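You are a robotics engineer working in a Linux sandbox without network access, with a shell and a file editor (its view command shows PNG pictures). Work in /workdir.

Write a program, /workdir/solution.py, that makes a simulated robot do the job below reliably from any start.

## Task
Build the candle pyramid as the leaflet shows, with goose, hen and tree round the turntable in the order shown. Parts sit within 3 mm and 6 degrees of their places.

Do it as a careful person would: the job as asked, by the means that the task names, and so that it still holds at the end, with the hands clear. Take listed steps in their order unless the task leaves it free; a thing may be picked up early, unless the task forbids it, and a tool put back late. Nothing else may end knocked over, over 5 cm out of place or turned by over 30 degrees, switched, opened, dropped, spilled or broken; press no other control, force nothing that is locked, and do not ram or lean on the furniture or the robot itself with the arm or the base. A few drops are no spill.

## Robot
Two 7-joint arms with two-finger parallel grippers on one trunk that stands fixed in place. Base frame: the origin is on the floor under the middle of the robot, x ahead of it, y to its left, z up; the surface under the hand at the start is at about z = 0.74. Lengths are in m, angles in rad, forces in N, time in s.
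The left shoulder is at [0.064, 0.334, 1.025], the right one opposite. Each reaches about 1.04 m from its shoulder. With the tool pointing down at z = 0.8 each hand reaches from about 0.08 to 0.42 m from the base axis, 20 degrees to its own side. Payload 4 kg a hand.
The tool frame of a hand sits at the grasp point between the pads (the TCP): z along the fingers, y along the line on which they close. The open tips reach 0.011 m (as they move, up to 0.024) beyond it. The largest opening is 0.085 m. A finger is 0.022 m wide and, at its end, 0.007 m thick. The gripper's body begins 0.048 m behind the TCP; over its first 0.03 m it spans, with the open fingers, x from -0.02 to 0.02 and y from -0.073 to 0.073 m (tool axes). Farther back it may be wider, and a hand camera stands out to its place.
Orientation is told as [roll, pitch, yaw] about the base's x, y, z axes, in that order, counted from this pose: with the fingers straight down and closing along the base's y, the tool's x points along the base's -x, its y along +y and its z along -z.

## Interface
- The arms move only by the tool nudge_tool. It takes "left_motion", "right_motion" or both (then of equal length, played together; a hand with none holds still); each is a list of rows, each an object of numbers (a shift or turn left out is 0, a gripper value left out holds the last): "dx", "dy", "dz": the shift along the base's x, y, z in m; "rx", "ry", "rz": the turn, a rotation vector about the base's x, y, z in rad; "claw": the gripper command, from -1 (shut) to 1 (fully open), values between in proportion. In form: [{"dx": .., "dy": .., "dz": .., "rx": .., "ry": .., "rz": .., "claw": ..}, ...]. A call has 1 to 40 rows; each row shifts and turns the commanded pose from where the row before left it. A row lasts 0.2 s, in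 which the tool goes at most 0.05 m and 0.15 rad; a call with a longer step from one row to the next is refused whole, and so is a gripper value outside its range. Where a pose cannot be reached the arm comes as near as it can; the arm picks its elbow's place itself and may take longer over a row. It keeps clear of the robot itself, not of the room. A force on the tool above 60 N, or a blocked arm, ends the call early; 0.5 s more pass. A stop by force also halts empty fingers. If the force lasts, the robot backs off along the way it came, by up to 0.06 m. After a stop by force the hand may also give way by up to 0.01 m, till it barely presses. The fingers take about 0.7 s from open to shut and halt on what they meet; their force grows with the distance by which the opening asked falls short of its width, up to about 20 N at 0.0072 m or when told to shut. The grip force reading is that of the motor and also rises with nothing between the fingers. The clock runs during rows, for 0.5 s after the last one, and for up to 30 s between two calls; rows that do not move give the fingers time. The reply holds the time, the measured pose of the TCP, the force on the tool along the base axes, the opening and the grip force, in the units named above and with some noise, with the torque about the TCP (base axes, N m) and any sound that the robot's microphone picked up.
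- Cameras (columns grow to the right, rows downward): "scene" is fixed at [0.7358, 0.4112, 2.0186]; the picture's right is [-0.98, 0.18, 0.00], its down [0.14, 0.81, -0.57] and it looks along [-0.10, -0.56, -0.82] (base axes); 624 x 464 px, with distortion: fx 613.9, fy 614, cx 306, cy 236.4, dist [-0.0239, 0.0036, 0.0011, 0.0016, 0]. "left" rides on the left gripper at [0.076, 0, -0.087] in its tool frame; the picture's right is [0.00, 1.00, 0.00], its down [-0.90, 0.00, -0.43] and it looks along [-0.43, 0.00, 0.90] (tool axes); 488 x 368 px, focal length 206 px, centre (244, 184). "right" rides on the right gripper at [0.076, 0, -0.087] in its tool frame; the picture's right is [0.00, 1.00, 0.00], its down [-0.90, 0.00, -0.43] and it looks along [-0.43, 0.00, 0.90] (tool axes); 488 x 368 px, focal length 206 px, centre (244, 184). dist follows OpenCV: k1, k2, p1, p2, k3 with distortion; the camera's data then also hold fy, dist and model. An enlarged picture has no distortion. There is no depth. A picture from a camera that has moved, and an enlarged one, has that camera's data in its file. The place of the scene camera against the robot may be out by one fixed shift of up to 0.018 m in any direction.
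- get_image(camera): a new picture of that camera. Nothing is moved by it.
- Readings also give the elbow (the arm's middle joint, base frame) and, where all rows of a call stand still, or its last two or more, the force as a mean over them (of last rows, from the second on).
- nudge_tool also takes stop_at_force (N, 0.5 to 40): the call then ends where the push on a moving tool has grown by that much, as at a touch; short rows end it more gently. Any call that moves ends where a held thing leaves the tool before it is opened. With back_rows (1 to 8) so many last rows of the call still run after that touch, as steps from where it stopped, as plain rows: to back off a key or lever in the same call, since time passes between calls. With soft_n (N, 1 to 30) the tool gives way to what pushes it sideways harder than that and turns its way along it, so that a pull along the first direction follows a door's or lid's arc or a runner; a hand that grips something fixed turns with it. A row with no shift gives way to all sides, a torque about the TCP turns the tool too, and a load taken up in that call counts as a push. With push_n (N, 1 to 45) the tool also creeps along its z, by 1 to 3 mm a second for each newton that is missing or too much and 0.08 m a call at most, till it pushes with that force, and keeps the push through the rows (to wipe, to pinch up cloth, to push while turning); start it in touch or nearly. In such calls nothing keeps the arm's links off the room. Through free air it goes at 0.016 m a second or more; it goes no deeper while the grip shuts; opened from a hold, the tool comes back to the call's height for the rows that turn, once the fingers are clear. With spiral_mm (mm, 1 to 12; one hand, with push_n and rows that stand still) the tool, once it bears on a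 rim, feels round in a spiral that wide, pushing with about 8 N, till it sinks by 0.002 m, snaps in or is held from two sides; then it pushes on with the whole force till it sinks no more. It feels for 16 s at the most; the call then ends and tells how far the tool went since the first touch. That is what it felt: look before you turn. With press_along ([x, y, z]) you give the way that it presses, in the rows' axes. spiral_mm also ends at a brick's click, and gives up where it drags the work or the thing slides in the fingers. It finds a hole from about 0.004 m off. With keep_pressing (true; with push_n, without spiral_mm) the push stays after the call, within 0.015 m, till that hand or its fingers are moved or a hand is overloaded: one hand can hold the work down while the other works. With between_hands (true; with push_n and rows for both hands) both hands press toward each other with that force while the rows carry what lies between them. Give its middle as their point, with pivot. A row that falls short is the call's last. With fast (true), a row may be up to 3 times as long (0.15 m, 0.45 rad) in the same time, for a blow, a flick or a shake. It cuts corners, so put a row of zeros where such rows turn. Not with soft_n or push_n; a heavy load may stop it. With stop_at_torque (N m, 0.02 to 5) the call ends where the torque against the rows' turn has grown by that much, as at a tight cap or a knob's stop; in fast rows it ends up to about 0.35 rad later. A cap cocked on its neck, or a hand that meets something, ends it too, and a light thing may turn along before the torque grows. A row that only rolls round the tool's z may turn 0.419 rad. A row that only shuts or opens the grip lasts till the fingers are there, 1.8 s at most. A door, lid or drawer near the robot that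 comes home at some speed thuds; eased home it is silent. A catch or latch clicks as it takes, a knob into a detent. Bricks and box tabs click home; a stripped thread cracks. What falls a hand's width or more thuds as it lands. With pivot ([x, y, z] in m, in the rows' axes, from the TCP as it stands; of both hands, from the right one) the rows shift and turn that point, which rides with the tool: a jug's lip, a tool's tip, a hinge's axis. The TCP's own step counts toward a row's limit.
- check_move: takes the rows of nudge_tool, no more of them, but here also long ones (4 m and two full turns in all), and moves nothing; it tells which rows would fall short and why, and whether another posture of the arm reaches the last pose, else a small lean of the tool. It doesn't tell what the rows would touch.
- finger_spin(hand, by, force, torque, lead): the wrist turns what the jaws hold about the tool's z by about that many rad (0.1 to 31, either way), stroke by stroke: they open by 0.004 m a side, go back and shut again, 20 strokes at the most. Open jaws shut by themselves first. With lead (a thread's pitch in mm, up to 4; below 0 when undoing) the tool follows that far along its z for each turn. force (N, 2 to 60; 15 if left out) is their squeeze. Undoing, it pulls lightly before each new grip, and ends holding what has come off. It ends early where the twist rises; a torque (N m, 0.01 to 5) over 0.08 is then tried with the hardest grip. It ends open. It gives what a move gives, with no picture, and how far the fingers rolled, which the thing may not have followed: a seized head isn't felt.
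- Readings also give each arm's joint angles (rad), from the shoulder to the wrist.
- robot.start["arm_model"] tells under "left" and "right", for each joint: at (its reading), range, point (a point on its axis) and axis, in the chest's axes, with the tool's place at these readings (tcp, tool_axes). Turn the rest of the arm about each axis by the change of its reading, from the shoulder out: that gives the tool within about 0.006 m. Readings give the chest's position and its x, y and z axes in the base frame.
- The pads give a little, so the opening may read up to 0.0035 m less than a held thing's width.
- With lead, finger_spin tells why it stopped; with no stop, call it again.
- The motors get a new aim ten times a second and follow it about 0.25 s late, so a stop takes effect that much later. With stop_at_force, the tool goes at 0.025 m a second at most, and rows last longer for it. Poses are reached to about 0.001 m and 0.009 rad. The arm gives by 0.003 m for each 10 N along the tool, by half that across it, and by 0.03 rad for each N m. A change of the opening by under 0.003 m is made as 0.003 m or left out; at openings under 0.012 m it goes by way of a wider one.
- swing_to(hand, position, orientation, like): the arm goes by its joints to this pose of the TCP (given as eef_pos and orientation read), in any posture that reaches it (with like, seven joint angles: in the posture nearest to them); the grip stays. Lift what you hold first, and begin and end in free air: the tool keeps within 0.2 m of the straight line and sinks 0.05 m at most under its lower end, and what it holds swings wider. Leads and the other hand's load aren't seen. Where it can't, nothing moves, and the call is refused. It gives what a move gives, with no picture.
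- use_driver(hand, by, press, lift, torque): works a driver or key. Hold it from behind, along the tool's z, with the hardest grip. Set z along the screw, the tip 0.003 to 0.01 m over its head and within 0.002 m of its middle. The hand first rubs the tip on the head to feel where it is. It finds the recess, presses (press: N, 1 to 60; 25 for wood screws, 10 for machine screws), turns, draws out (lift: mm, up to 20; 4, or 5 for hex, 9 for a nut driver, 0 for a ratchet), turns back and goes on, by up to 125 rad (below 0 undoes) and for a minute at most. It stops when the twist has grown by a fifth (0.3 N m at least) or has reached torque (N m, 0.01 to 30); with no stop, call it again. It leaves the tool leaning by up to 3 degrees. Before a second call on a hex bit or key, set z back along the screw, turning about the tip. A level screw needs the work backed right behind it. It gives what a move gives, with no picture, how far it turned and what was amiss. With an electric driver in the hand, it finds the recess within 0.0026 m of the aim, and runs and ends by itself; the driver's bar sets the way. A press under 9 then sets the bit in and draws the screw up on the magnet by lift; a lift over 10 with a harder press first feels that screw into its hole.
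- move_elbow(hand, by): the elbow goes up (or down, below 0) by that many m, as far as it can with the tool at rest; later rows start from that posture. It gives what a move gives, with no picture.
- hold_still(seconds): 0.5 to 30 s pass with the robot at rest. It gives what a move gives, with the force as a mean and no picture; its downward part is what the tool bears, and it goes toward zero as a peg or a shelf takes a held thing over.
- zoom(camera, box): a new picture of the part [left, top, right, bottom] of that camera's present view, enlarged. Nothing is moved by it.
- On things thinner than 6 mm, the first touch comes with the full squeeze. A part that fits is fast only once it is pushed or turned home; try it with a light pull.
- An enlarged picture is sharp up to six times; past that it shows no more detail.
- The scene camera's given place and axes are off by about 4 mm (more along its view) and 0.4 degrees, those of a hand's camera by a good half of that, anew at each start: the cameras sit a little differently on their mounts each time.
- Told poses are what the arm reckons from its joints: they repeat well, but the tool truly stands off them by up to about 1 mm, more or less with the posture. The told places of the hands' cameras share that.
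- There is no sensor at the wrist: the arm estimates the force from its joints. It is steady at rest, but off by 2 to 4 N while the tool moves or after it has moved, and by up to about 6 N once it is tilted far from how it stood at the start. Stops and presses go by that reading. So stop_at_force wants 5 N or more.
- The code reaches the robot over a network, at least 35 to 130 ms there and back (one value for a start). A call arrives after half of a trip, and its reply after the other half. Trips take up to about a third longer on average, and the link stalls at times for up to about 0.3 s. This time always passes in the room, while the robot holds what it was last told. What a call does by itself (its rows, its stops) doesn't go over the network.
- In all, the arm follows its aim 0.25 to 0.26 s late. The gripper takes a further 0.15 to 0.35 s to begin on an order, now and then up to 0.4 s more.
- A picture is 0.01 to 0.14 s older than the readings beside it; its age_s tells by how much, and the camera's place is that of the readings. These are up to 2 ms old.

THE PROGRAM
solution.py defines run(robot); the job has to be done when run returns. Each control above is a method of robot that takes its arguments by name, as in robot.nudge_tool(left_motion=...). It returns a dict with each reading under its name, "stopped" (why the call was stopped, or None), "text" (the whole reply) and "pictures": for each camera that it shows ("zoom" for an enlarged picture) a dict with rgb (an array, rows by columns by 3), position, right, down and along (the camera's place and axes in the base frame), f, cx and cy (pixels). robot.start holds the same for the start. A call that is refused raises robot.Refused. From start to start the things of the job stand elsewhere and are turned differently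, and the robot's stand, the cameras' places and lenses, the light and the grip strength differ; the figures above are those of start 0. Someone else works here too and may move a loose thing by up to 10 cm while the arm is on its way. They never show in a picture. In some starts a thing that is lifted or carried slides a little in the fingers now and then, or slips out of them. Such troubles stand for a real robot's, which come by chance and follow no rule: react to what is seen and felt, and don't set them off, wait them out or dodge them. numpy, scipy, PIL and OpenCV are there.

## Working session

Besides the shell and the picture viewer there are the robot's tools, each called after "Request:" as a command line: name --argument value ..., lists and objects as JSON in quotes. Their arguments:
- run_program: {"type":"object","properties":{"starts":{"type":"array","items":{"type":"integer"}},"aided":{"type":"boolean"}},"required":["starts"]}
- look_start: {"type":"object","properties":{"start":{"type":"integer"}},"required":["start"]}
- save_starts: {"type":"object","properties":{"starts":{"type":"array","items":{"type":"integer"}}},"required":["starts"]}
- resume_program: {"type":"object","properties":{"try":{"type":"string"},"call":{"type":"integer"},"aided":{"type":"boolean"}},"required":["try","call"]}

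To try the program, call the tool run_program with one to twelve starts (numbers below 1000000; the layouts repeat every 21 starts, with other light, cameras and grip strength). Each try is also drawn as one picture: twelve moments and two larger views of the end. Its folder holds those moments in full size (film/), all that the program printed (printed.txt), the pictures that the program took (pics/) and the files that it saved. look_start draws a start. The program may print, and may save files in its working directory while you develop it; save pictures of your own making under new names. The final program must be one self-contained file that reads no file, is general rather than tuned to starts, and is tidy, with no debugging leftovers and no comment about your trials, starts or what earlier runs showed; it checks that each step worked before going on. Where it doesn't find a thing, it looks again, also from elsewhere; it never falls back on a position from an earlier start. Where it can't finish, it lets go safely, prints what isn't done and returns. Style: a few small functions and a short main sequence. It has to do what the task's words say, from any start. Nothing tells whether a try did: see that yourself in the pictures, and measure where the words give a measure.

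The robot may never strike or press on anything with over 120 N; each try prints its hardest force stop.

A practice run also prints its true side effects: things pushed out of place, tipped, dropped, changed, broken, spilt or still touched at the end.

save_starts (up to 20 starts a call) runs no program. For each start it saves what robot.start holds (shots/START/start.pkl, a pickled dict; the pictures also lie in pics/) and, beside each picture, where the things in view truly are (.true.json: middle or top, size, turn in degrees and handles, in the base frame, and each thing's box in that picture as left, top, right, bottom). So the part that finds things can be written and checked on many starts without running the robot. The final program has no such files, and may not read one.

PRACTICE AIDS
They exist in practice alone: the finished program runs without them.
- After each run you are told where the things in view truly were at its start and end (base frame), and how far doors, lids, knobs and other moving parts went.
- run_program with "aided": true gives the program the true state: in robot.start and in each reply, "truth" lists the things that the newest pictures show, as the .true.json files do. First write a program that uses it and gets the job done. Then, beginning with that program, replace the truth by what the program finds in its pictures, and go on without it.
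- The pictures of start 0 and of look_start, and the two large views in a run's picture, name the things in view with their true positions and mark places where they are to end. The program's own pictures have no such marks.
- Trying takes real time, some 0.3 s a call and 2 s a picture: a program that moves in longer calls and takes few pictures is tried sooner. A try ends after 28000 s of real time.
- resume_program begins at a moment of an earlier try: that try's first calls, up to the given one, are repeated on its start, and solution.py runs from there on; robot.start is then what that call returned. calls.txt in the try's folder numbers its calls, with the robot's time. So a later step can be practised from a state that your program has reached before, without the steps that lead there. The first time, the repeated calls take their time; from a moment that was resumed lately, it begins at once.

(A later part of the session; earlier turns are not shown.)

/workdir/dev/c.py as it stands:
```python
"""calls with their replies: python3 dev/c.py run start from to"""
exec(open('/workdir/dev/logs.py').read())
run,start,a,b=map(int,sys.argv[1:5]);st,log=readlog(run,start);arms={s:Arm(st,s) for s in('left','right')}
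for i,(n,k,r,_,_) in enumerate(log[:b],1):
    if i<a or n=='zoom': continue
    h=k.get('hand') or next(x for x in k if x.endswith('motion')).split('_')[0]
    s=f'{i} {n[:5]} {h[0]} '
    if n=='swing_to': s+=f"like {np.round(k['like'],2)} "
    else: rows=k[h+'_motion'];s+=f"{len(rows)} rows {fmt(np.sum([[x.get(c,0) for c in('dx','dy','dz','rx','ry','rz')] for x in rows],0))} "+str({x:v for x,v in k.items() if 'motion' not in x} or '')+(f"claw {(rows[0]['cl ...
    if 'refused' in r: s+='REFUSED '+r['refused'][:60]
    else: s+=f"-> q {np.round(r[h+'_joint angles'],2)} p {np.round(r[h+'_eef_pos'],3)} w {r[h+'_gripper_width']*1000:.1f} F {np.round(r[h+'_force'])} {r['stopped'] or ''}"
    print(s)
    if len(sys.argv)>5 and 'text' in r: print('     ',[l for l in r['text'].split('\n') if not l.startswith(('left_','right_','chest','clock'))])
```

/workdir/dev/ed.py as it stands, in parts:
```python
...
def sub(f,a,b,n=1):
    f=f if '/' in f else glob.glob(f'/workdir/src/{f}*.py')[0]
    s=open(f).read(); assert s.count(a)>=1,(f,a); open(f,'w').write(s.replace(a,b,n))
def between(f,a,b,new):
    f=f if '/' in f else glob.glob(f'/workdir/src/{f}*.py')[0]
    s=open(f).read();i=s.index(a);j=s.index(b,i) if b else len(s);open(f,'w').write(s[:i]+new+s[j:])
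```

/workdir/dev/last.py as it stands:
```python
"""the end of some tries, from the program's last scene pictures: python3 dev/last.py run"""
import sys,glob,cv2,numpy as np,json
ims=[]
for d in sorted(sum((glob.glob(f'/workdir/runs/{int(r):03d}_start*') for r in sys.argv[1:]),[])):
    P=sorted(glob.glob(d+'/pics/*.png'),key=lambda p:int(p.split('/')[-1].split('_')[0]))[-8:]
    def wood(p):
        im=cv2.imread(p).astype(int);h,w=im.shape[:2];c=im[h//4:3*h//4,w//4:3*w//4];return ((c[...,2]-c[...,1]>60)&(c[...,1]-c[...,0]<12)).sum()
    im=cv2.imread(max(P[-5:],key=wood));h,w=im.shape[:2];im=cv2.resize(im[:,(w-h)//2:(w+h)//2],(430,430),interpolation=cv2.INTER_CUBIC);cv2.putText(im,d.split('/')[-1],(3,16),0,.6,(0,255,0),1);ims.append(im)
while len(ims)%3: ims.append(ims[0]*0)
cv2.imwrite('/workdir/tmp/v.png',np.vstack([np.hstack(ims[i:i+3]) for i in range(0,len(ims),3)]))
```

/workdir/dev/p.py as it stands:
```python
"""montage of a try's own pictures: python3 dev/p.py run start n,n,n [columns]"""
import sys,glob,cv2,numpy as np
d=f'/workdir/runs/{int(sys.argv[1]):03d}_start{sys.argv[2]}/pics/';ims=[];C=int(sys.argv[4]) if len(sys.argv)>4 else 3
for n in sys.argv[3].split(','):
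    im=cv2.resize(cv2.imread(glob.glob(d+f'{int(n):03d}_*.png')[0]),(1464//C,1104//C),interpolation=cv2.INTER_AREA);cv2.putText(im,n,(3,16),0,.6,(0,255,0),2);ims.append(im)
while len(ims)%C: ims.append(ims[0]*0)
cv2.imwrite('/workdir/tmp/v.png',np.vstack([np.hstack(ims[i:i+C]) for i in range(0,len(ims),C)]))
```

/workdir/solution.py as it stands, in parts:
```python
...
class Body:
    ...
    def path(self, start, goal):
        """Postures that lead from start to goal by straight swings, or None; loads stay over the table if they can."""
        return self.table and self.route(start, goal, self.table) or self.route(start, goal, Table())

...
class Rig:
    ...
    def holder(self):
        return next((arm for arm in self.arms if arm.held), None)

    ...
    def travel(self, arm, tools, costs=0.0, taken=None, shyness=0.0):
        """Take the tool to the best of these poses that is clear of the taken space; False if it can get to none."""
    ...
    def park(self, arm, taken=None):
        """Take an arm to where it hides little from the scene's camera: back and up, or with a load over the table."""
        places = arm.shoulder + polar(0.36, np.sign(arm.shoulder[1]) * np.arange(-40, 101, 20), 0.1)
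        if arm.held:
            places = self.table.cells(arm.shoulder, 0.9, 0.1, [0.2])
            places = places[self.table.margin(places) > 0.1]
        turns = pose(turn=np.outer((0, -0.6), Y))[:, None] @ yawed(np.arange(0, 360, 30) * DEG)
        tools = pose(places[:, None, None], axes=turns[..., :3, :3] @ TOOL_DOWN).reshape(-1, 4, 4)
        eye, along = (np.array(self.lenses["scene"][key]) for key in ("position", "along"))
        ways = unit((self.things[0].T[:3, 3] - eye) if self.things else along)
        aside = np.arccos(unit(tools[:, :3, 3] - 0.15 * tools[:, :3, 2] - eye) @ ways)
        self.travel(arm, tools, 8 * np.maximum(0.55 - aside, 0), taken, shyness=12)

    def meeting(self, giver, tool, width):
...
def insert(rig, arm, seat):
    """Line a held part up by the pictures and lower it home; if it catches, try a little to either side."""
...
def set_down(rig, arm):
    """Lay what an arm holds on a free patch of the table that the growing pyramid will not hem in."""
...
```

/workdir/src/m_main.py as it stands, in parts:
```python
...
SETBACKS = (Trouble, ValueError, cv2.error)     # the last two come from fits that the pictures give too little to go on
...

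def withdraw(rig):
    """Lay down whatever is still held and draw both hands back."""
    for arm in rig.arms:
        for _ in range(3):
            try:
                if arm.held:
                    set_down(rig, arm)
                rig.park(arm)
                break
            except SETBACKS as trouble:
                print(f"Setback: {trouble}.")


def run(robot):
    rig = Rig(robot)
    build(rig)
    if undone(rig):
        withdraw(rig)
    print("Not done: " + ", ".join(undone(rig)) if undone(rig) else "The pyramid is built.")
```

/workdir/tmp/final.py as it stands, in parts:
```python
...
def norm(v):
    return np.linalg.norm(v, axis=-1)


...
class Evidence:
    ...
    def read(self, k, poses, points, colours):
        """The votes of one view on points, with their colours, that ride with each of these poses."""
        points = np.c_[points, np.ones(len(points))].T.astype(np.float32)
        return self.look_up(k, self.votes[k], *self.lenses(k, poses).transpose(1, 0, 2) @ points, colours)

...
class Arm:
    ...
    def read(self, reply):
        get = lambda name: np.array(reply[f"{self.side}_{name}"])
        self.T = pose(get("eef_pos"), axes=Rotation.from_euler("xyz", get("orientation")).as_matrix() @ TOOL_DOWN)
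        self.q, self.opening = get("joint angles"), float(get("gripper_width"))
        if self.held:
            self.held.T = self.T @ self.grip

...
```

View /workdir/tmp/v.png

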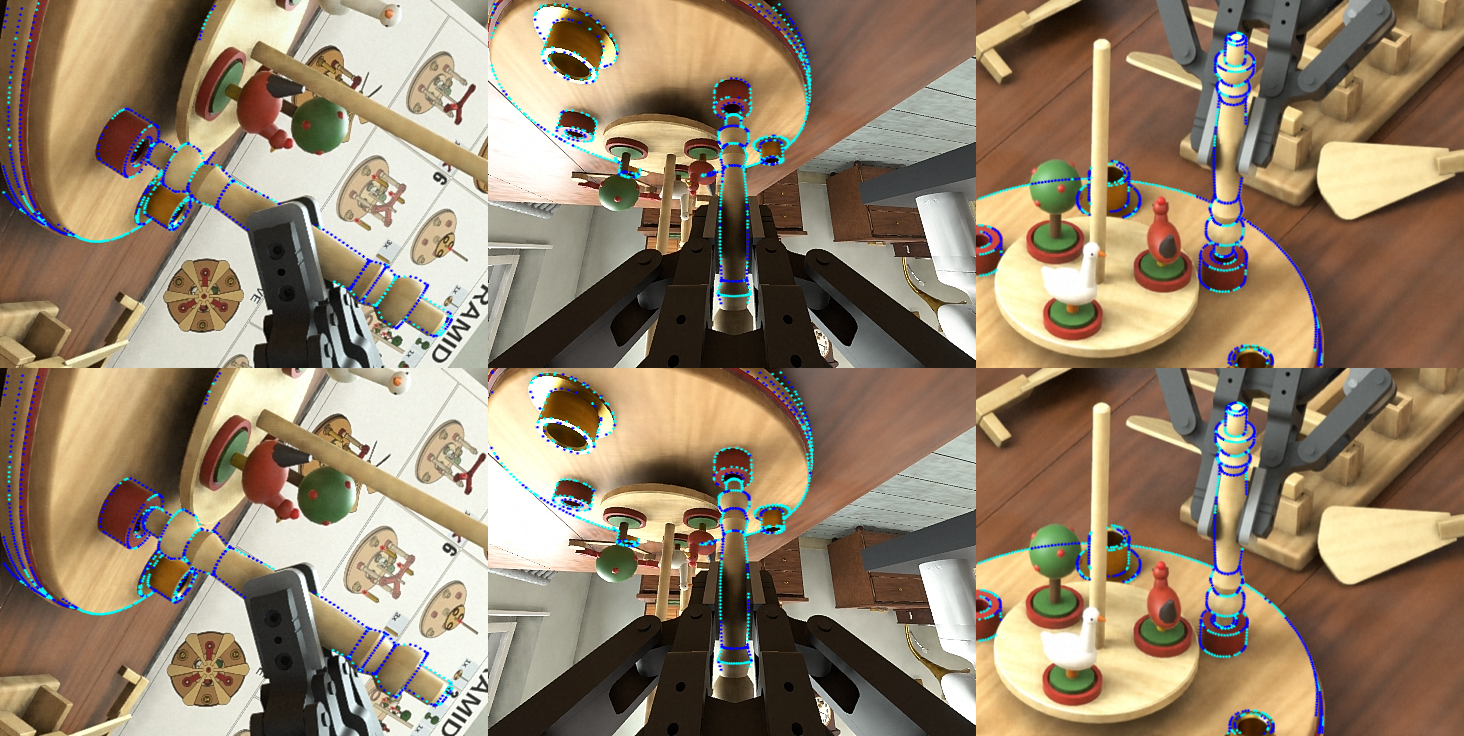

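```bash
cd /workdir && python3 - <<'E'
import sys;sys.path.insert(0,'dev')
from ed import *
sub('j_rig','''        self.travel(arm, tools, 8 * np.maximum(0.55 - aside, 0), taken, shyness=12)
''','''        return self.travel(arm, tools, 8 * np.maximum(0.55 - aside, 0), taken, shyness=12)

    def park_both(self):
        """Park both arms; one that the other hemmed in gets a second turn."""
        for arm in [arm for arm in self.arms if not self.park(arm)]:
            self.park(arm)
''')
sub('l_survey','''    for arm in rig.arms:
        rig.park(arm)
    views = find_base''','''    rig.park_both()
    views = find_base''')
sub('l_survey','''    for arm in rig.arms:
        rig.park(arm)
    standing''','''    rig.park_both()
    standing''')
between('m_main','def withdraw','def run(','''def withdraw(rig):
    """Lay down whatever is still held and draw both hands back."""
    for _ in range(4):
        try:
            if holder := rig.holder():
                set_down(rig, holder)
            return rig.park_both()
        except SETBACKS as trouble:
            print(f"Setback: {trouble}.")
            rig.setbacks += 1


''')
E
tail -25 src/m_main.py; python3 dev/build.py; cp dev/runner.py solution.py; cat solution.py
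```

```text
            unsure, rig.headroom, rig.setbacks = True, 0, rig.setbacks + 1
            if rig.part:
                rig.part.failures += 1
        if (seated := sum(bool(thing.seat) for thing in rig.things)) > most:
            most, actions, rig.setbacks = seated, 0, 0


def withdraw(rig):
    """Lay down whatever is still held and draw both hands back."""
    for _ in range(4):
        try:
            if holder := rig.holder():
                set_down(rig, holder)
            return rig.park_both()
        except SETBACKS as trouble:
            print(f"Setback: {trouble}.")
            rig.setbacks += 1


def run(robot):
    rig = Rig(robot)
    build(rig)
    if undone(rig):
        withdraw(rig)
    print("Not done: " + ", ".join(undone(rig)) if undone(rig) else "The pyramid is built.")
2699 lines; longest 130
import os
os.environ['OPENBLAS_NUM_THREADS']='1'
exec(open('/workdir/dev/lib.py').read())
import traceback
class Enough(Exception): pass
class CappedRig(DevRig):
    def note(s,*a):
        DevRig.note(s,*a)
        s.troubles=getattr(s,'troubles',0)+(a[0]=='trouble')
        if s.troubles>=MAX_TROUBLES or time.time()-s.w0>60*MAX_MINUTES: s.troubles=-99;s.w0=time.time();raise Enough
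MAX_TROUBLES,MAX_MINUTES=7,75
def run(robot):
    rig=CappedRig(Rec(robot));rig.w0=time.time()
    try:
        build(rig);rig.note('end',undone(rig))
        print('undone',undone(rig))
    except Enough: print('cut short; undone',undone(rig))
    except Exception: traceback.print_exc(file=sys.stdout)
    finally: rig.dump()
```

Request:
run_program --starts '[65,24,25]'

```text
start 65: the program ran to its end; ended at 1105 s after 726 calls; force stops 0; side effects: none; picture: runs/024_start65/film.png
truly, at the start (base frame, m): pyramid base middle [0.702, 0.131, 0.764], turned -90.0 degrees; turned column middle [0.67, 0.4, 0.82], turned -90.0 degrees; pyramid candle middle [0.61, 0.4, 0.791], turned -90.0 degrees; turned column middle [0.67, 0.345, 0.82], turned -90.0 degrees; pyramid candle middle [0.61, 0.345, 0.791], turned -90.0 degrees; turned column middle [0.67, 0.29, 0.82], turned -90.0 degrees; pyramid candle middle [0.61, 0.29, 0.791], turned -90.0 degrees; pyramid turntable middle [0.525, 0.542, 0.82], turned -133.0 degrees; wooden goose middle [0.548, 0.101, 0.765], turned 132.0 degrees; wooden hen middle [0.533, 0.043, 0.759], turned 38.0 degrees; wooden apple tree middle [0.607, -0.311, 0.765], turned 72.0 degrees; pyramid yoke middle [0.818, 0.456, 0.751], turned -125.0 degrees; vane hub middle [0.601, -0.408, 0.767], turned 79.0 degrees; pyramid vane middle [0.752, -0.059, 0.772], turned 0.0 degrees; pyramid vane middle [0.752, -0.114, 0.772], turned 0.0 degrees; pyramid vane middle [0.888, -0.09, 0.751], turned -101.0 degrees
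truly, at the end (base frame, m): pyramid base middle [0.701, 0.131, 0.764], turned -90.0 degrees; turned column middle [0.776, 0.132, 0.837], turned 169.0 degrees; pyramid candle middle [0.748, 0.212, 0.809], turned -91.0 degrees; turned column middle [0.664, 0.195, 0.837], turned -103.0 degrees; pyramid candle middle [0.749, 0.05, 0.809], turned -85.0 degrees; turned column middle [0.665, 0.067, 0.837], turned -65.0 degrees; pyramid candle middle [0.608, 0.131, 0.809], turned -109.0 degrees; pyramid turntable middle [0.701, 0.131, 0.853], turned 139.0 degrees; wooden goose middle [0.725, 0.156, 0.818], turned 139.0 degrees; wooden hen middle [0.668, 0.14, 0.812], turned -101.0 degrees; wooden apple tree middle [0.713, 0.099, 0.818], turned -168.0 degrees; pyramid yoke middle [0.721, 0.131, 0.895], turned -90.0 degrees; vane hub middle [0.702, 0.131, 0.946], turned 4.0 degrees; pyramid vane middle [0.742, 0.071, 0.944], turned -56.0 degrees; pyramid vane middle [0.67, 0.066, 0.944], turned -116.0 degrees; pyramid vane middle [0.63, 0.127, 0.944], turned -177.0 degrees
undone []

start 24: the program ran to its end; ended at 1242 s after 754 calls; force stops 0; side effects: none; picture: runs/024_start24/film.png
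truly, at the start (base frame, m): pyramid base middle [0.704, 0.106, 0.764], turned -94.0 degrees; turned column middle [0.697, 0.4, 0.82], turned -86.0 degrees; pyramid candle middle [0.638, 0.396, 0.791], turned -86.0 degrees; turned column middle [0.702, 0.346, 0.82], turned -86.0 degrees; pyramid candle middle [0.642, 0.341, 0.791], turned -86.0 degrees; turned column middle [0.706, 0.291, 0.82], turned -86.0 degrees; pyramid candle middle [0.646, 0.286, 0.791], turned -86.0 degrees; pyramid turntable middle [0.545, 0.55, 0.821], turned -104.0 degrees; wooden goose middle [0.62, -0.066, 0.765], turned 165.0 degrees; wooden hen middle [0.571, -0.134, 0.759], turned -154.0 degrees; wooden apple tree middle [0.886, -0.438, 0.765], turned -23.0 degrees; pyramid yoke middle [0.856, 0.375, 0.762], turned 148.0 degrees; vane hub middle [0.549, -0.292, 0.767], turned 99.0 degrees; pyramid vane middle [0.751, -0.073, 0.772], turned -1.0 degrees; pyramid vane middle [0.751, -0.128, 0.772], turned -1.0 degrees; pyramid vane middle [0.679, -0.216, 0.76], turned 29.0 degrees
truly, at the end (base frame, m): pyramid base middle [0.704, 0.106, 0.764], turned -94.0 degrees; turned column middle [0.777, 0.102, 0.837], turned 173.0 degrees; pyramid candle middle [0.745, 0.021, 0.809], turned -51.0 degrees; turned column middle [0.671, 0.173, 0.837], turned -93.0 degrees; pyramid candle middle [0.61, 0.112, 0.809], turned -140.0 degrees; turned column middle [0.662, 0.045, 0.837], turned -59.0 degrees; pyramid candle middle [0.756, 0.184, 0.809], turned -36.0 degrees; pyramid turntable middle [0.704, 0.106, 0.853], turned 177.0 degrees; wooden goose middle [0.708, 0.14, 0.818], turned 177.0 degrees; wooden hen middle [0.673, 0.092, 0.812], turned -64.0 degrees; wooden apple tree middle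 [0.732, 0.087, 0.818], turned 41.0 degrees; pyramid yoke middle [0.693, 0.09, 0.895], turned 146.0 degrees; vane hub middle [0.704, 0.106, 0.946], turned 147.0 degrees; pyramid vane middle [0.768, 0.139, 0.944], turned 27.0 degrees; pyramid vane middle [0.765, 0.067, 0.944], turned -33.0 degrees; pyramid vane middle [0.708, 0.178, 0.944], turned 87.0 degrees
Setback: no way was found for the left arm.
Setback: no way was found for the left arm.
undone []

start 25: the program ran to its end; ended at 1199 s after 794 calls; force stops 0; side effects: none; picture: runs/024_start25/film.png
truly, at the start (base frame, m): pyramid base middle [0.713, 0.113, 0.764], turned -85.0 degrees; turned column middle [0.635, 0.404, 0.82], turned -95.0 degrees; pyramid candle middle [0.575, 0.409, 0.791], turned -95.0 degrees; turned column middle [0.63, 0.349, 0.82], turned -95.0 degrees; pyramid candle middle [0.57, 0.355, 0.791], turned -95.0 degrees; turned column middle [0.624, 0.294, 0.82], turned -95.0 degrees; pyramid candle middle [0.565, 0.3, 0.791], turned -95.0 degrees; pyramid turntable middle [0.81, 0.522, 0.819], turned 168.0 degrees; wooden goose middle [0.551, -0.082, 0.765], turned -29.0 degrees; wooden hen middle [0.852, -0.339, 0.759], turned 58.0 degrees; wooden apple tree middle [0.521, -0.19, 0.765], turned -59.0 degrees; pyramid yoke middle [0.825, 0.366, 0.757], turned 92.0 degrees; vane hub middle [0.607, -0.424, 0.767], turned -56.0 degrees; pyramid vane middle [0.728, -0.065, 0.772], turned 2.0 degrees; pyramid vane middle [0.599, -0.238, 0.751], turned 36.0 degrees; pyramid vane middle [0.773, -0.215, 0.754], turned 26.0 degrees
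truly, at the end (base frame, m): pyramid base middle [0.713, 0.113, 0.764], turned -85.0 degrees; turned column middle [0.671, 0.174, 0.837], turned -115.0 degrees; pyramid candle middle [0.62, 0.105, 0.809], turned -144.0 degrees; turned column middle [0.787, 0.12, 0.837], turned -87.0 degrees; pyramid candle middle [0.752, 0.199, 0.809], turned -118.0 degrees; turned column middle [0.682, 0.046, 0.837], turned -113.0 degrees; pyramid candle middle [0.767, 0.036, 0.809], turned -114.0 degrees; pyramid turntable middle [0.713, 0.113, 0.853], turned -16.0 degrees; wooden goose middle [0.691, 0.139, 0.818], turned -140.0 degrees; wooden hen middle [0.702, 0.081, 0.812], turned -17.0 degrees; wooden apple tree middle [0.746, 0.12, 0.818], turned -103.0 degrees; pyramid yoke middle [0.702, 0.128, 0.895], turned 35.0 degrees; vane hub middle [0.713, 0.113, 0.946], turned -166.0 degrees; pyramid vane middle [0.764, 0.062, 0.944], turned -46.0 degrees; pyramid vane middle [0.733, 0.183, 0.944], turned 74.0 degrees; pyramid vane middle [0.663, 0.165, 0.944], turned 134.0 degrees
Setback: no way was found for the right arm.
undone []
```

```bash
cd /workdir; export OPENBLAS_NUM_THREADS=1; python3 dev/last.py 24; for s in 65 24 25; do echo == $s; grep -E "trouble|review|down True|calib| ends " runs/024_start$s/notes.txt | cut -c1-190 | awk '!/ ends / || $NF<0.05'; done; grep -E "column" runs/024_start65/notes.txt | grep -vE "slot|seat " | cut -c1-130 | head -24
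```

```text
== 65
80 t=100 c=28 calib base(0.78) stand(0.78) rack(0.68) [-1.7 1.5 -2.4 | -0.0 0.1 -0.2] [-0.4 0.2 2.2 | -0.1 0.2 -0.0] [-10.1 -9.2 3.7 | 0.0 -0.0 -0.2]
726 t=1104 c=284 review v323,324,325,326,327 []
== 24
83 t=95 c=30 calib base(0.75) stand(0.74) rack(0.71) [0.0 -1.8 3.8 | -0.1 0.1 -0.1] [3.8 0.8 1.6 | 0.1 0.0 0.2] [4.4 3.9 -7.6 | 0.3 -0.1 0.2]
693 t=1066 c=335 trouble no way was found for the left arm
702 t=1096 c=339 review v321,322,323,324 []
732 t=1153 c=368 trouble no way was found for the left arm
742 t=1218 c=424 review v337,338,339,340 [vane]
== 25
83 t=96 c=30 calib base(0.74) stand(0.70) rack(0.68) [-1.0 0.2 -0.8 | -0.1 -0.1 -0.2] [-1.0 1.2 1.8 | 0.1 0.0 0.2] [-3.0 -2.2 -17.7 | -0.2 -0.1 0.5]
382 t=574 c=265 trouble no way was found for the right arm
392 t=592 c=267 review v183,184,185,186,187,188,189 []
794 t=1198 c=393 review v338,339,340,341,342 []
80 t=100 c=71 plan column 106.1 any None [0.0154] 0
80 t=100 c=71 plan column 106.2 any None [0.0154] 0
80 t=100 c=71 plan column 106.1 any None [0.0154] 0
215 t=348 c=154 plan column 0.1517 right [0] [0.0154] 0
223 t=365 c=158 locate column(0.70) v109,110 5 [-0.1 -0.3 -0.3 | 0.1 0.1 0.5]
229 t=373 c=159 plan column 0.07264 right [102] [0.0154] 0
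237 t=389 c=162 locate column(0.74) v113,114,115 3 [0.4 0.1 1.0 | 0.1 -0.2 -0.7]
237 t=389 c=162 measure column(0.74) base(0.78) v113,114,115 [0.6 -1.8 -0.1 | -0.0 -0.0 -0.1]
237 t=389 c=162 error column(0.74) [0.8 2.3 35.2 | -0.1 -0.4 0.0]
241 t=393 c=163 locate column(0.73) v116,117,118 3 [0.7 -0.1 -0.7 | -0.0 0.0 0.1]
241 t=393 c=163 measure column(0.69) base(0.76) v116,117,118 [0.3 -0.1 -0.1 | 0.0 -0.0 0.0]
241 t=393 c=163 error column(0.73) [-0.3 0.3 14.1 | 0.1 0.1 0.0]
245 t=397 c=164 locate column(0.74) v119,120,121 2 [0.6 -0.4 -0.8 | -0.1 -0.1 -0.4]
245 t=397 c=164 measure column(0.76) base(0.74) v119,120,121 [0.0 0.0 -0.2 | -0.0 -0.0 0.0]
245 t=397 c=164 error column(0.74) [0.3 -0.4 -0.1 | -0.1 0.0 0.0]
251 t=402 c=165 locate column(0.75) v122,123,124 2 [0.8 -0.3 -0.3 | -0.0 -0.1 -0.3]
251 t=402 c=165 measure column(0.74) base(0.75) v122,123,124 [-0.0 -0.0 -0.1 | -0.0 -0.0 0.0]
251 t=402 c=165 error column(0.75) [0.4 -0.4 -0.2 | -0.1 -0.1 -0.0]
251 t=402 c=166 plan column 0.2058 left [1] [0.0154] 0
256 t=410 c=167 locate column(0.72) v125,126 3 [0.6 -0.3 0.3 | 0.1 -0.1 -0.4]
262 t=417 c=167 plan column 0.02529 left [102] [0.0154] 0
267 t=421 c=169 locate column(0.69) v129,130,131 5 [0.1 -0.2 1.0 | 0.1 -0.2 0.6]
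267 t=421 c=169 measure column(0.71) base(0.81) v129,130,131 [-0.3 -0.4 0.2 | 0.0 0.0 0.0]
267 t=421 c=169 error column(0.69) [-0.9 0.4 35.0 | 0.0 0.1 -0.0]
```

View /workdir/tmp/v.png

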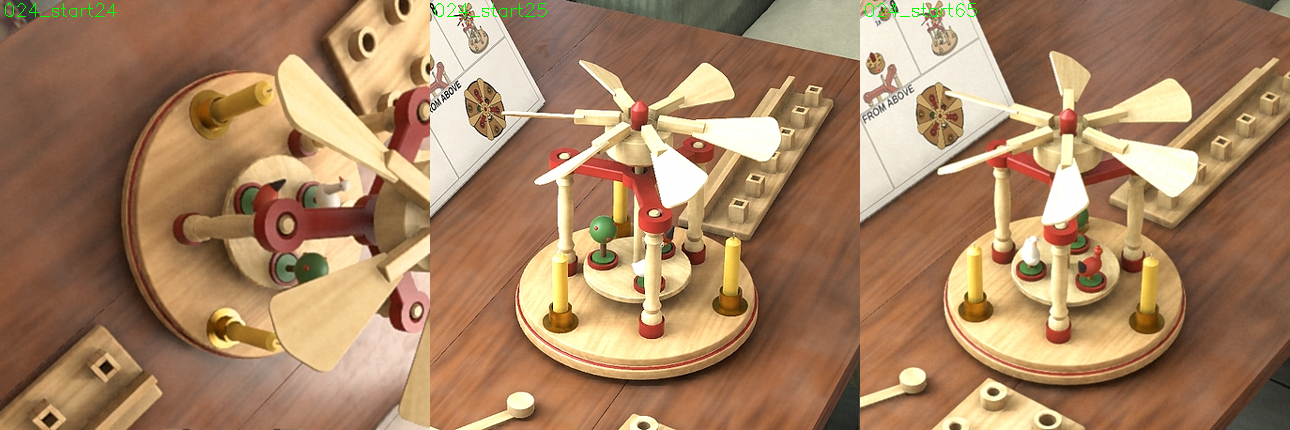

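```bash
cd /workdir && export OPENBLAS_NUM_THREADS=1; python3 dev/n.py 24 24 676 | grep -vE "slot |locate hub" | cut -c1-150; python3 dev/c.py 24 24 688 694 | cut -c1-170;  python3 dev/c.py 24 24 716 740 | cut -c1-170; ls runs/024_start24/pics | grep png | tail -14 | tr '\n' ' '
```

```text
677 refused
684 locate vane(0.86) v318,319,320 1 [-0.1 -0.2 -0.8 | 2.7 -1.5 -3.2]
684 ends vane(0.86) vane(0.84) 0.1097
687 closed None 0.0024 0.0025
690 plan vane 0.4518 left [197] [0.0025] 0
693 trouble no way was found for the left arm
695 refused
702 vanes hub(0.75) [890.0 490.0 500.0 | 37.2 43.5 -32.7] [0 1 3 4 2] 0
702 review v321,322,323,324 []
702 plan vane 0.5355 left [197] [0.0025] 0
702 refused
706 refused
708 refused
710 refused
716 vanes hub(0.76) [820.0 600.0 620.0 | 44.1 22.9 -29.2] [0 1 3 4 2] 0
716 locate vane(0.81) v325,326,327 0 [-0.1 0.6 -0.5 | -0.5 -0.0 -0.1]
716 ends vane(0.81) vane(0.65) 0.2668
716 measure vane(0.81) hub(0.79) v325,326,327 [-0.0 -0.0 -0.5 | 0.0 0.2 -0.3]
720 locate vane(0.82) v328,329,330 1 [0.6 0.3 -0.3 | 0.1 -0.2 0.1]
720 measure vane(0.81) hub(0.77) v328,329,330 [0.0 0.4 -0.1 | -0.0 0.2 -0.5]
720 aim [-0.5 0.2 21.8 | 0.2 0.1 0.0]
721 down False [-0.2 0.2 0.0 | 0.1 0.2 -0.2]
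724 locate vane(0.81) v331,332,333 0 [0.5 -0.5 0.3 | 0.0 0.6 -0.1]
724 measure vane(0.80) hub(0.77) v331,332,333 [0.0 0.1 -0.5 | -0.0 0.0 -0.8]
730 locate vane(0.79) v334,335,336 2 [0.0 1.0 -0.2 | -1.4 0.1 -5.4]
730 measure vane(0.77) hub(0.80) v334,335,336 [0.0 0.3 0.1 | -0.0 -0.1 0.9]
730 plan vane 2.157 left [30] [0.0102] 0
732 trouble no way was found for the left arm
735 refused
742 vanes hub(0.74) [880.0 700.0 490.0 | 33.8 37.2 37.2] [0 1 3 4 2] 0
742 review v337,338,339,340 [vane]
754 seat vane(0.85) [0.7697] [0.7 0.8 0.1 | -0.0 1.4 -5.5]
754 end []
688 nudge r 1 rows [0.0 0.0 0.0 | 0.0 0.0 0.0] claw 20 -> q [-0.05  1.08 -0.01  1.09 -1.05  1.47 -1.97] p [ 0.643 -0.088  0.906] w 20.0 F [-2.  1.  1.] 
689 nudge r 2 rows [2.5 -14.4 7.6 | 0.0 0.0 0.0] -> q [-0.07  1.07 -0.    1.07 -1.04  1.5  -1.98] p [ 0.646 -0.103  0.913] w 20.0 F [-2.  2.  2.] 
690 nudge r 2 rows [5.9 -33.6 17.8 | 0.0 0.0 0.0] -> q [-0.12  1.07  0.    1.01 -1.02  1.57 -2.01] p [ 0.651 -0.137  0.931] w 20.0 F [-2.  2.  0.] 
691 swing r like [ 0.47  0.7   0.26  1.05 -0.24  1.41 -2.01] -> q [ 0.47  0.7   0.26  1.04 -0.24  1.42 -2.01] p [ 0.601 -0.111  0.99 ] w 20.0 F [-1.  1.  0.] 
692 swing r like [ 1.2   0.8   0.51  0.85  0.3   1.24 -2.04] -> q [ 1.2   0.8   0.5   0.85  0.3   1.25 -2.04] p [0.58  0.138 1.079] w 20.0 F [0. 0. 1.] 
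693 swing r like [ 0.35  0.11  0.    1.49 -0.    1.54 -2.44] -> q [ 0.38  0.11  0.04  1.49  0.    1.54 -2.44] p [ 0.398 -0.206  1.125] w 20.0 F [-1.  0.  0.] 
694 swing l like [-0.05  1.16 -0.33  2.11 -2.34  1.32 -0.08] -> q [-0.05  1.16 -0.34  2.11 -2.34  1.32 -0.08] p [0.58  0.006 0.869] w 2.4 F [ 2. -3.  1.] 
717 nudge l 5 rows [0.3 -2.8 -19.9 | 0.9 0.2 0.3] {'stop_at_force': 8}-> q [ 1.04  1.46  0.43  0.88  1.42  1.61 -1.1 ] p [0.691 0.023 0.974] w 2.4 F [-3.  1.  0.] 
721 nudge l 13 rows [-1.4 -1.9 -22.0 | -0.1 0.2 -0.0] {'stop_at_force': 6}-> q [ 1.03  1.5   0.42  0.84  1.41  1.63 -1.1 ] p [0.69  0.021 0.952] w 2.4 F [-2.  0.  0.] 
725 nudge l 1 rows [0.0 0.0 0.0 | 0.0 0.0 0.0] claw 13 -> q [ 1.03  1.5   0.42  0.84  1.41  1.63 -1.1 ] p [0.69  0.021 0.952] w 12.7 F [-2.  0.  0.] 
726 nudge l 2 rows [-11.6 -10.4 -5.5 | -0.0 -0.0 -0.0] -> q [ 1.05  1.52  0.42  0.83  1.4   1.65 -1.09] p [0.678 0.01  0.946] w 12.7 F [ 0.  2. -0.] 
727 nudge l 2 rows [-27.0 -24.3 -12.8 | -0.0 -0.0 -0.0] -> q [ 1.1   1.55  0.4   0.78  1.37  1.7  -1.07] p [ 0.65  -0.014  0.934] w 12.7 F [-2.  1.  0.] 
731 nudge l 1 rows [0.0 0.0 0.0 | 0.0 0.0 0.0] claw 20 -> q [ 1.1   1.55  0.41  0.78  1.37  1.7  -1.07] p [ 0.651 -0.014  0.933] w 20.0 F [-2.  1.  1.] 
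732 swing r like [-0.72  0.25 -2.1   1.88 -2.31 -1.35 -1.56] -> q [-0.67  0.27 -2.08  1.88 -2.3  -1.37 -1.58] p [ 0.336 -0.099  1.125] w 20.0 F [-1. -1.  1.] 
733 swing r like [-0.72  0.25 -2.1   1.88 -2.31 -1.35 -1.56] -> q [-0.67  0.27 -2.08  1.88 -2.3  -1.37 -1.58] p [ 0.336 -0.099  1.125] w 20.0 F [-1. -1.  1.] 
734 swing l like [ 1.14  1.59  0.39  0.7   1.35  1.76 -1.03] -> q [ 1.14  1.6   0.39  0.7   1.35  1.76 -1.03] p [ 0.623 -0.039  0.919] w 20.0 F [-1. -0.  0.] 
735 swing l like [ 1.15  1.64  0.77  0.26  1.62  1.86 -1.02] -> q [ 1.15  1.63  0.76  0.29  1.62  1.86 -1.03] p [ 0.554 -0.164  1.144] w 20.0 F [-0. -0. -0.] 
736 swing l like [ 0.58  1.31  0.58  0.53  1.24  1.87 -0.6 ] -> q [ 0.58  1.3   0.58  0.54  1.23  1.87 -0.61] p [0.706 0.317 1.154] w 20.0 F [-1. -1. -2.] 
737 swing l like [ 0.01  0.97  0.38  0.79  0.85  1.89 -0.18] -> q [ 0.02  0.97  0.41  0.79  0.83  1.88 -0.17] p [0.53  0.639 1.112] w 20.0 F [ 1. -1. -2.] 
738 swing l like [-1.05  0.11  0.    1.49 -0.    1.54  0.53] -> q [-0.99  0.11  0.08  1.49 -0.01  1.54  0.54] p [0.24  0.642 1.125] w 20.0 F [2. 2. 1.] 
777_zoom.png 778_zoom.png 783_zoom.png 784_zoom.png 785_zoom.png 795_zoom.png 796_zoom.png 797_zoom.png 798_zoom.png 800_zoom.png 802_zoom.png 806_zoom.png 808_zoom.png 810_zoom.png 
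```

```bash
cd /workdir && python3 dev/p.py 24 24 783,784,785,802,806,808,795,796,810; grep -E "error vane" runs/024_start24/notes.txt | cut -c1-110 | tail -22
```

```text
521 t=799 c=277 error vane(0.86) [-0.1 0.2 41.4 | -0.3 0.1 -0.1]
525 t=802 c=278 error vane(0.87) [-0.8 -0.2 22.0 | 0.3 -0.4 -0.1]
529 t=807 c=278 error vane(0.87) [1.5 -0.2 0.5 | -0.6 -0.4 0.8]
535 t=811 c=279 error vane(0.88) [0.4 -0.1 1.0 | 0.5 3.2 -0.1]
549 t=842 c=285 error vane(0.84) [1.3 0.3 41.6 | 0.6 -0.1 0.0]
553 t=845 c=285 error vane(0.85) [0.2 -0.4 22.3 | 0.1 0.0 -0.0]
557 t=850 c=286 error vane(0.85) [0.2 -0.2 0.6 | -0.5 -0.7 0.3]
563 t=854 c=287 error vane(0.87) [0.4 -0.5 1.0 | -0.6 3.4 -0.3]
595 t=911 c=296 error vane(0.85) [-4.3 -3.6 39.1 | -0.0 -0.3 0.3]
599 t=915 c=298 error vane(0.83) [0.1 -0.2 40.2 | 0.3 -0.2 0.4]
603 t=919 c=299 error vane(0.84) [-0.1 0.5 22.3 | -0.5 -0.1 -0.0]
607 t=924 c=299 error vane(0.81) [-0.3 -0.3 0.9 | 0.0 -2.4 -0.1]
613 t=929 c=300 error vane(0.87) [0.8 -0.3 1.3 | 1.1 3.2 -1.1]
644 t=980 c=307 error vane(0.73) [-0.6 -0.7 41.8 | 0.4 -0.1 -0.4]
648 t=984 c=308 error vane(0.76) [0.5 -0.2 21.6 | -0.4 -0.1 0.0]
652 t=987 c=309 error vane(0.76) [0.2 0.1 21.8 | 0.0 -0.1 0.0]
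656 t=992 c=311 error vane(0.75) [-0.1 0.6 0.6 | 0.4 -0.2 -0.1]
662 t=997 c=312 error vane(0.83) [0.7 0.3 1.1 | 0.2 3.1 -0.5]
716 t=1130 c=343 error vane(0.81) [-1.9 -0.9 41.2 | 0.1 -0.7 -0.3]
720 t=1134 c=344 error vane(0.82) [-0.5 0.5 22.2 | 0.1 0.2 -0.2]
724 t=1139 c=345 error vane(0.81) [-0.4 0.2 1.0 | -0.7 0.3 -0.4]
730 t=1144 c=346 error vane(0.79) [-0.4 -0.1 1.1 | 0.1 2.1 -5.4]
```

View /workdir/tmp/v.png

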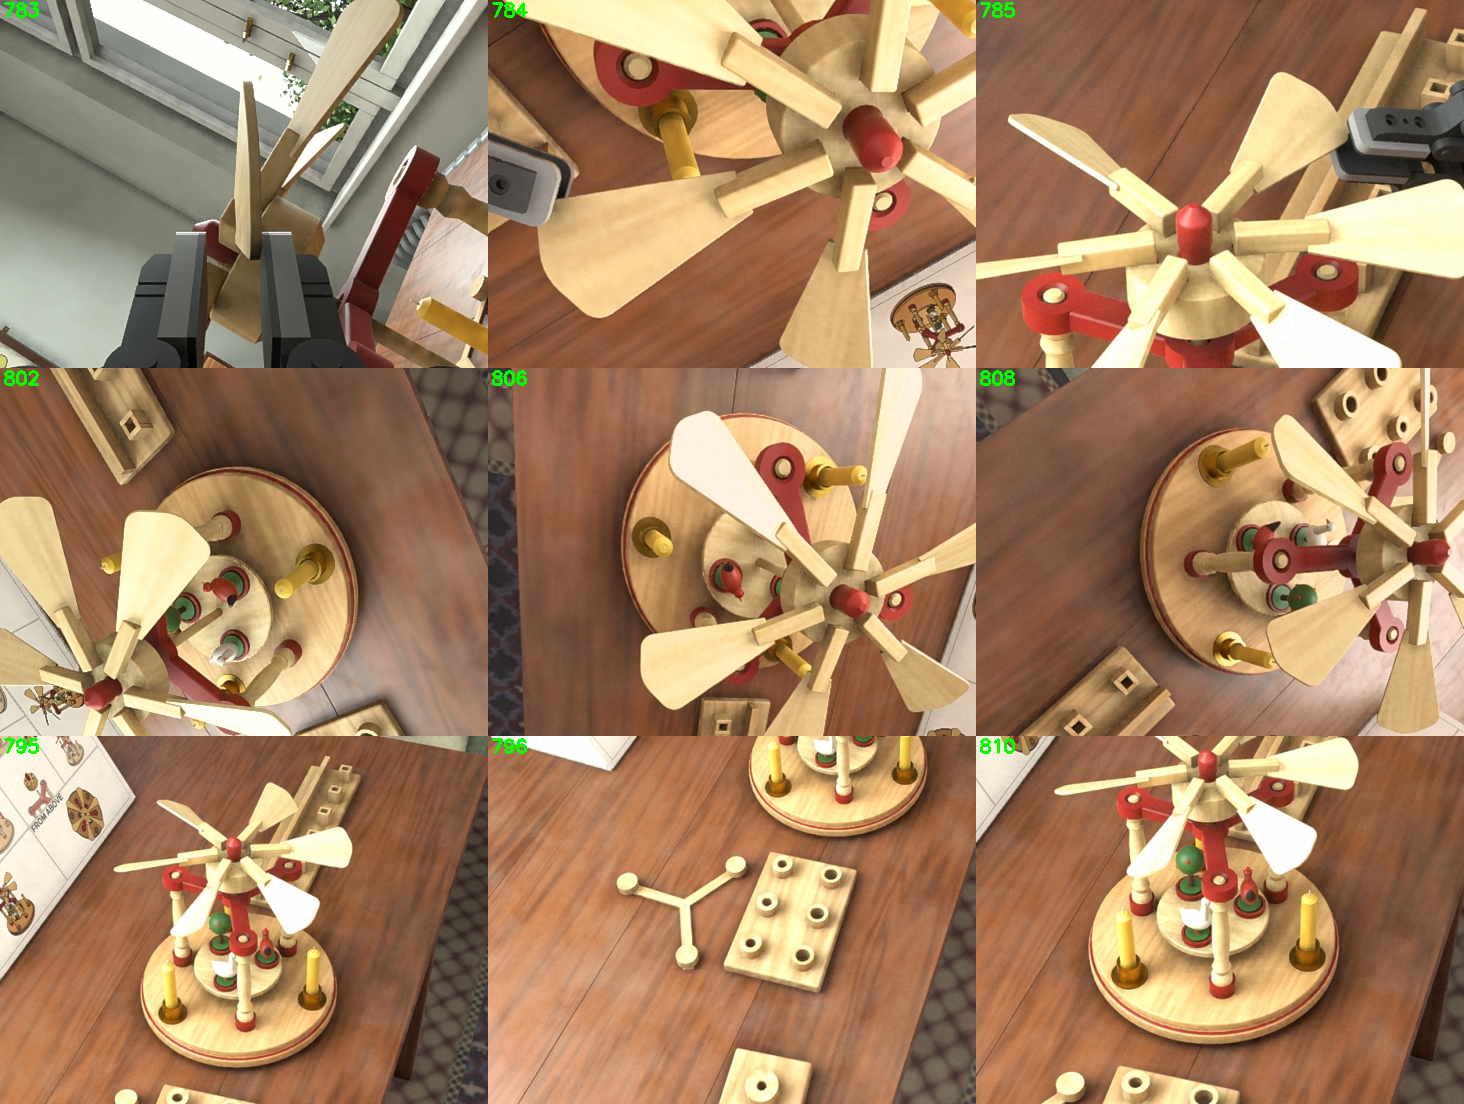

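```bash
cd /workdir && python3 - <<'E'
import glob,re,numpy as np
rows=[]
for d in sorted(glob.glob('runs/0[12][0-9]_start*')):
    if int(d[5:8])<17: continue
    try: L=open(d+'/notes.txt').read().splitlines()
    except: continue
    w=None;down=0
    for l in L:
        p=l.split()
        if p[3]=='closed': w=float(p[-1])
        if p[3]=='down' and p: down=1
        elif p[3]=='error' and down:
            down+=1
            if down==3:
                down=0
                e=[float(x) for x in re.findall(r'-?\d+\.\d',l.split('[')[1])]
                if e[2]<4: rows.append((p[4].split('(')[0],w,e,d[5:]+':'+p[0]))
for kind in ('vane',):
  for w in sorted({r[1] for r in rows if r[0]==kind}):
    R=[r for r in rows if r[0]==kind and r[1]==w];E=np.array([r[2] for r in R])
    print(kind,w,len(R),'mean',E.mean(0).round(1),'sd',E.std(0).round(1))
    for r in R:
        if abs(r[2][5])>2 or np.linalg.norm(r[2][3:])>4.6: print('    ',r[3],r[2])
for kind in ('turntable','goose','hen','tree','column','yoke','candle','hub'):
    E=np.array([r[2] for r in rows if r[0]==kind]);print(kind,len(E),'max shift',np.sort(np.linalg.norm(E[:,:3],axis=1))[-4:].round(1),'max turn',np.sort(np.linalg.norm(E[:,3:],axis=1))[-4:].round(1))
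E
sed -n 60,80p src/i_grasp.py
```

```text
vane 0.0025 52 mean [ 0.5 -0.1  1.   0.4  3.1 -1.3] sd [0.3 0.4 0.2 0.9 0.3 1.5]
     017_start37:720 [0.3, -0.1, 0.8, 0.5, 3.0, -3.4]
     019_start31:903 [-0.0, 0.3, 0.7, -0.4, 2.7, -3.6]
     019_start56:687 [0.0, -0.0, 0.9, 0.4, 2.8, -3.1]
     019_start56:751 [0.3, -0.1, 1.1, -0.3, 2.8, -2.9]
     019_start56:813 [1.0, 0.7, 0.9, -0.3, 3.0, -2.1]
     020_start28:624 [0.4, 0.2, 1.0, -0.2, 2.6, -3.9]
     020_start28:679 [0.3, -0.5, 0.8, -0.0, 2.7, -5.5]
     020_start29:719 [0.7, -0.5, 1.0, 1.1, 3.2, -2.1]
     021_start33:622 [1.1, 0.9, 1.3, 0.1, 2.7, -2.9]
     021_start33:744 [0.2, -0.6, 1.0, 0.1, 3.1, -3.9]
     021_start34:660 [0.3, 0.1, 1.2, 3.3, 3.9, -0.1]
     022_start21:1139 [0.7, -1.1, 1.0, -0.0, 2.2, -2.4]
     022_start39:1069 [0.6, 0.3, 0.8, -0.1, 2.9, -2.5]
     024_start24:730 [-0.4, -0.1, 1.1, 0.1, 2.1, -5.4]
     024_start25:622 [0.2, -0.1, 1.0, -0.4, 3.0, -2.2]
vane 0.0102 56 mean [ 0.6 -0.   1.   0.   3.4 -0.1] sd [0.2 0.3 0.2 0.4 0.2 0.4]
     024_start25:563 [0.3, 0.7, 1.2, 2.2, 4.3, -0.3]
turntable 22 max shift [0.6 0.6 0.7 0.9] max turn [0.2 0.2 0.2 0.2]
goose 21 max shift [0.7 0.7 0.8 0.9] max turn [1.  1.  1.1 1.3]
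hen 19 max shift [0.8 0.8 0.8 0.8] max turn [0.9 1.  1.1 1.1]
tree 19 max shift [0.9 0.9 0.9 1. ] max turn [0.4 0.5 0.5 0.5]
column 57 max shift [1.  1.1 1.2 1.6] max turn [0.3 0.3 0.3 0.3]
yoke 19 max shift [0.7 0.7 0.7 1.1] max turn [0.3 0.3 0.3 0.3]
candle 57 max shift [1.3 1.5 1.8 2.8] max turn [0.9 0.9 1.1 1.3]
hub 19 max shift [1.  1.1 1.2 1.7] max turn [0.2 0.2 0.2 0.2]
    middles, spans = (a + b)[:, :3] / 2 / MM, (a - b)[:, :3] / MM
    lines = unit(spans + 1e-9)
    square = np.minimum((a[:, 3:6] * lines).sum(1), -(b[:, 3:6] * lines).sum(1)) * (lines @ [0.3, 0.5, 0.8] > 0)
    best = np.argsort(-square)[:(square > 0.95).sum()]
    best = best[np.unique(np.round(np.c_[middles / 8, 2.2 * lines])[best], axis=0, return_index=True)[1]]
    return [row for k in best for row in holds(middles[k], norm(spans[k]), range(0, 360, 30), 3 + 20 * (1 - square[k]),
                                               (4,), lines[k], np.cross(lines[k], [0.1, 1, 0.01]))]


def vane_holds():
    rows = nips((14, 0, 0), 10.2, tilts(-45, 0), 1, up=-Z)
    rows += nips((14, 0, 10.5), 10.2, tilts(-60, 60), 0, 7.8) + nips((19, 0, 10.5), 10.2, tilts(-60, 60), 0.1, 7)
    for roll, x in itertools.product((90, -90), (17.5, 20)):
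        rows += nips((x, -5.1 * np.sign(roll), 5.25), 10.5, tilts(-60, 60), 0.6, **rolled(roll))
    for point, up in (((0, -4.6, -13.5), (0, -0.9, 0.44)), ((0, -3.9, -13.5), -Y), ((0, 3.9, -13.5), Y)):
        rows += nips(point, 7.8, tilts(-60, 60), 0.8, 6.5, X, up)
    rows += holds((0, 0, -14), 7.8, tilts(90, 270), 1, (6,))
    for x, cost in ((55, 1.4), (88, 1.8)):
        rows += holds((x, 0, 5), 2.5, range(0, 360, 20), cost, (8,), **rolled(BLADE_ROLL + 90))
    return rows
```

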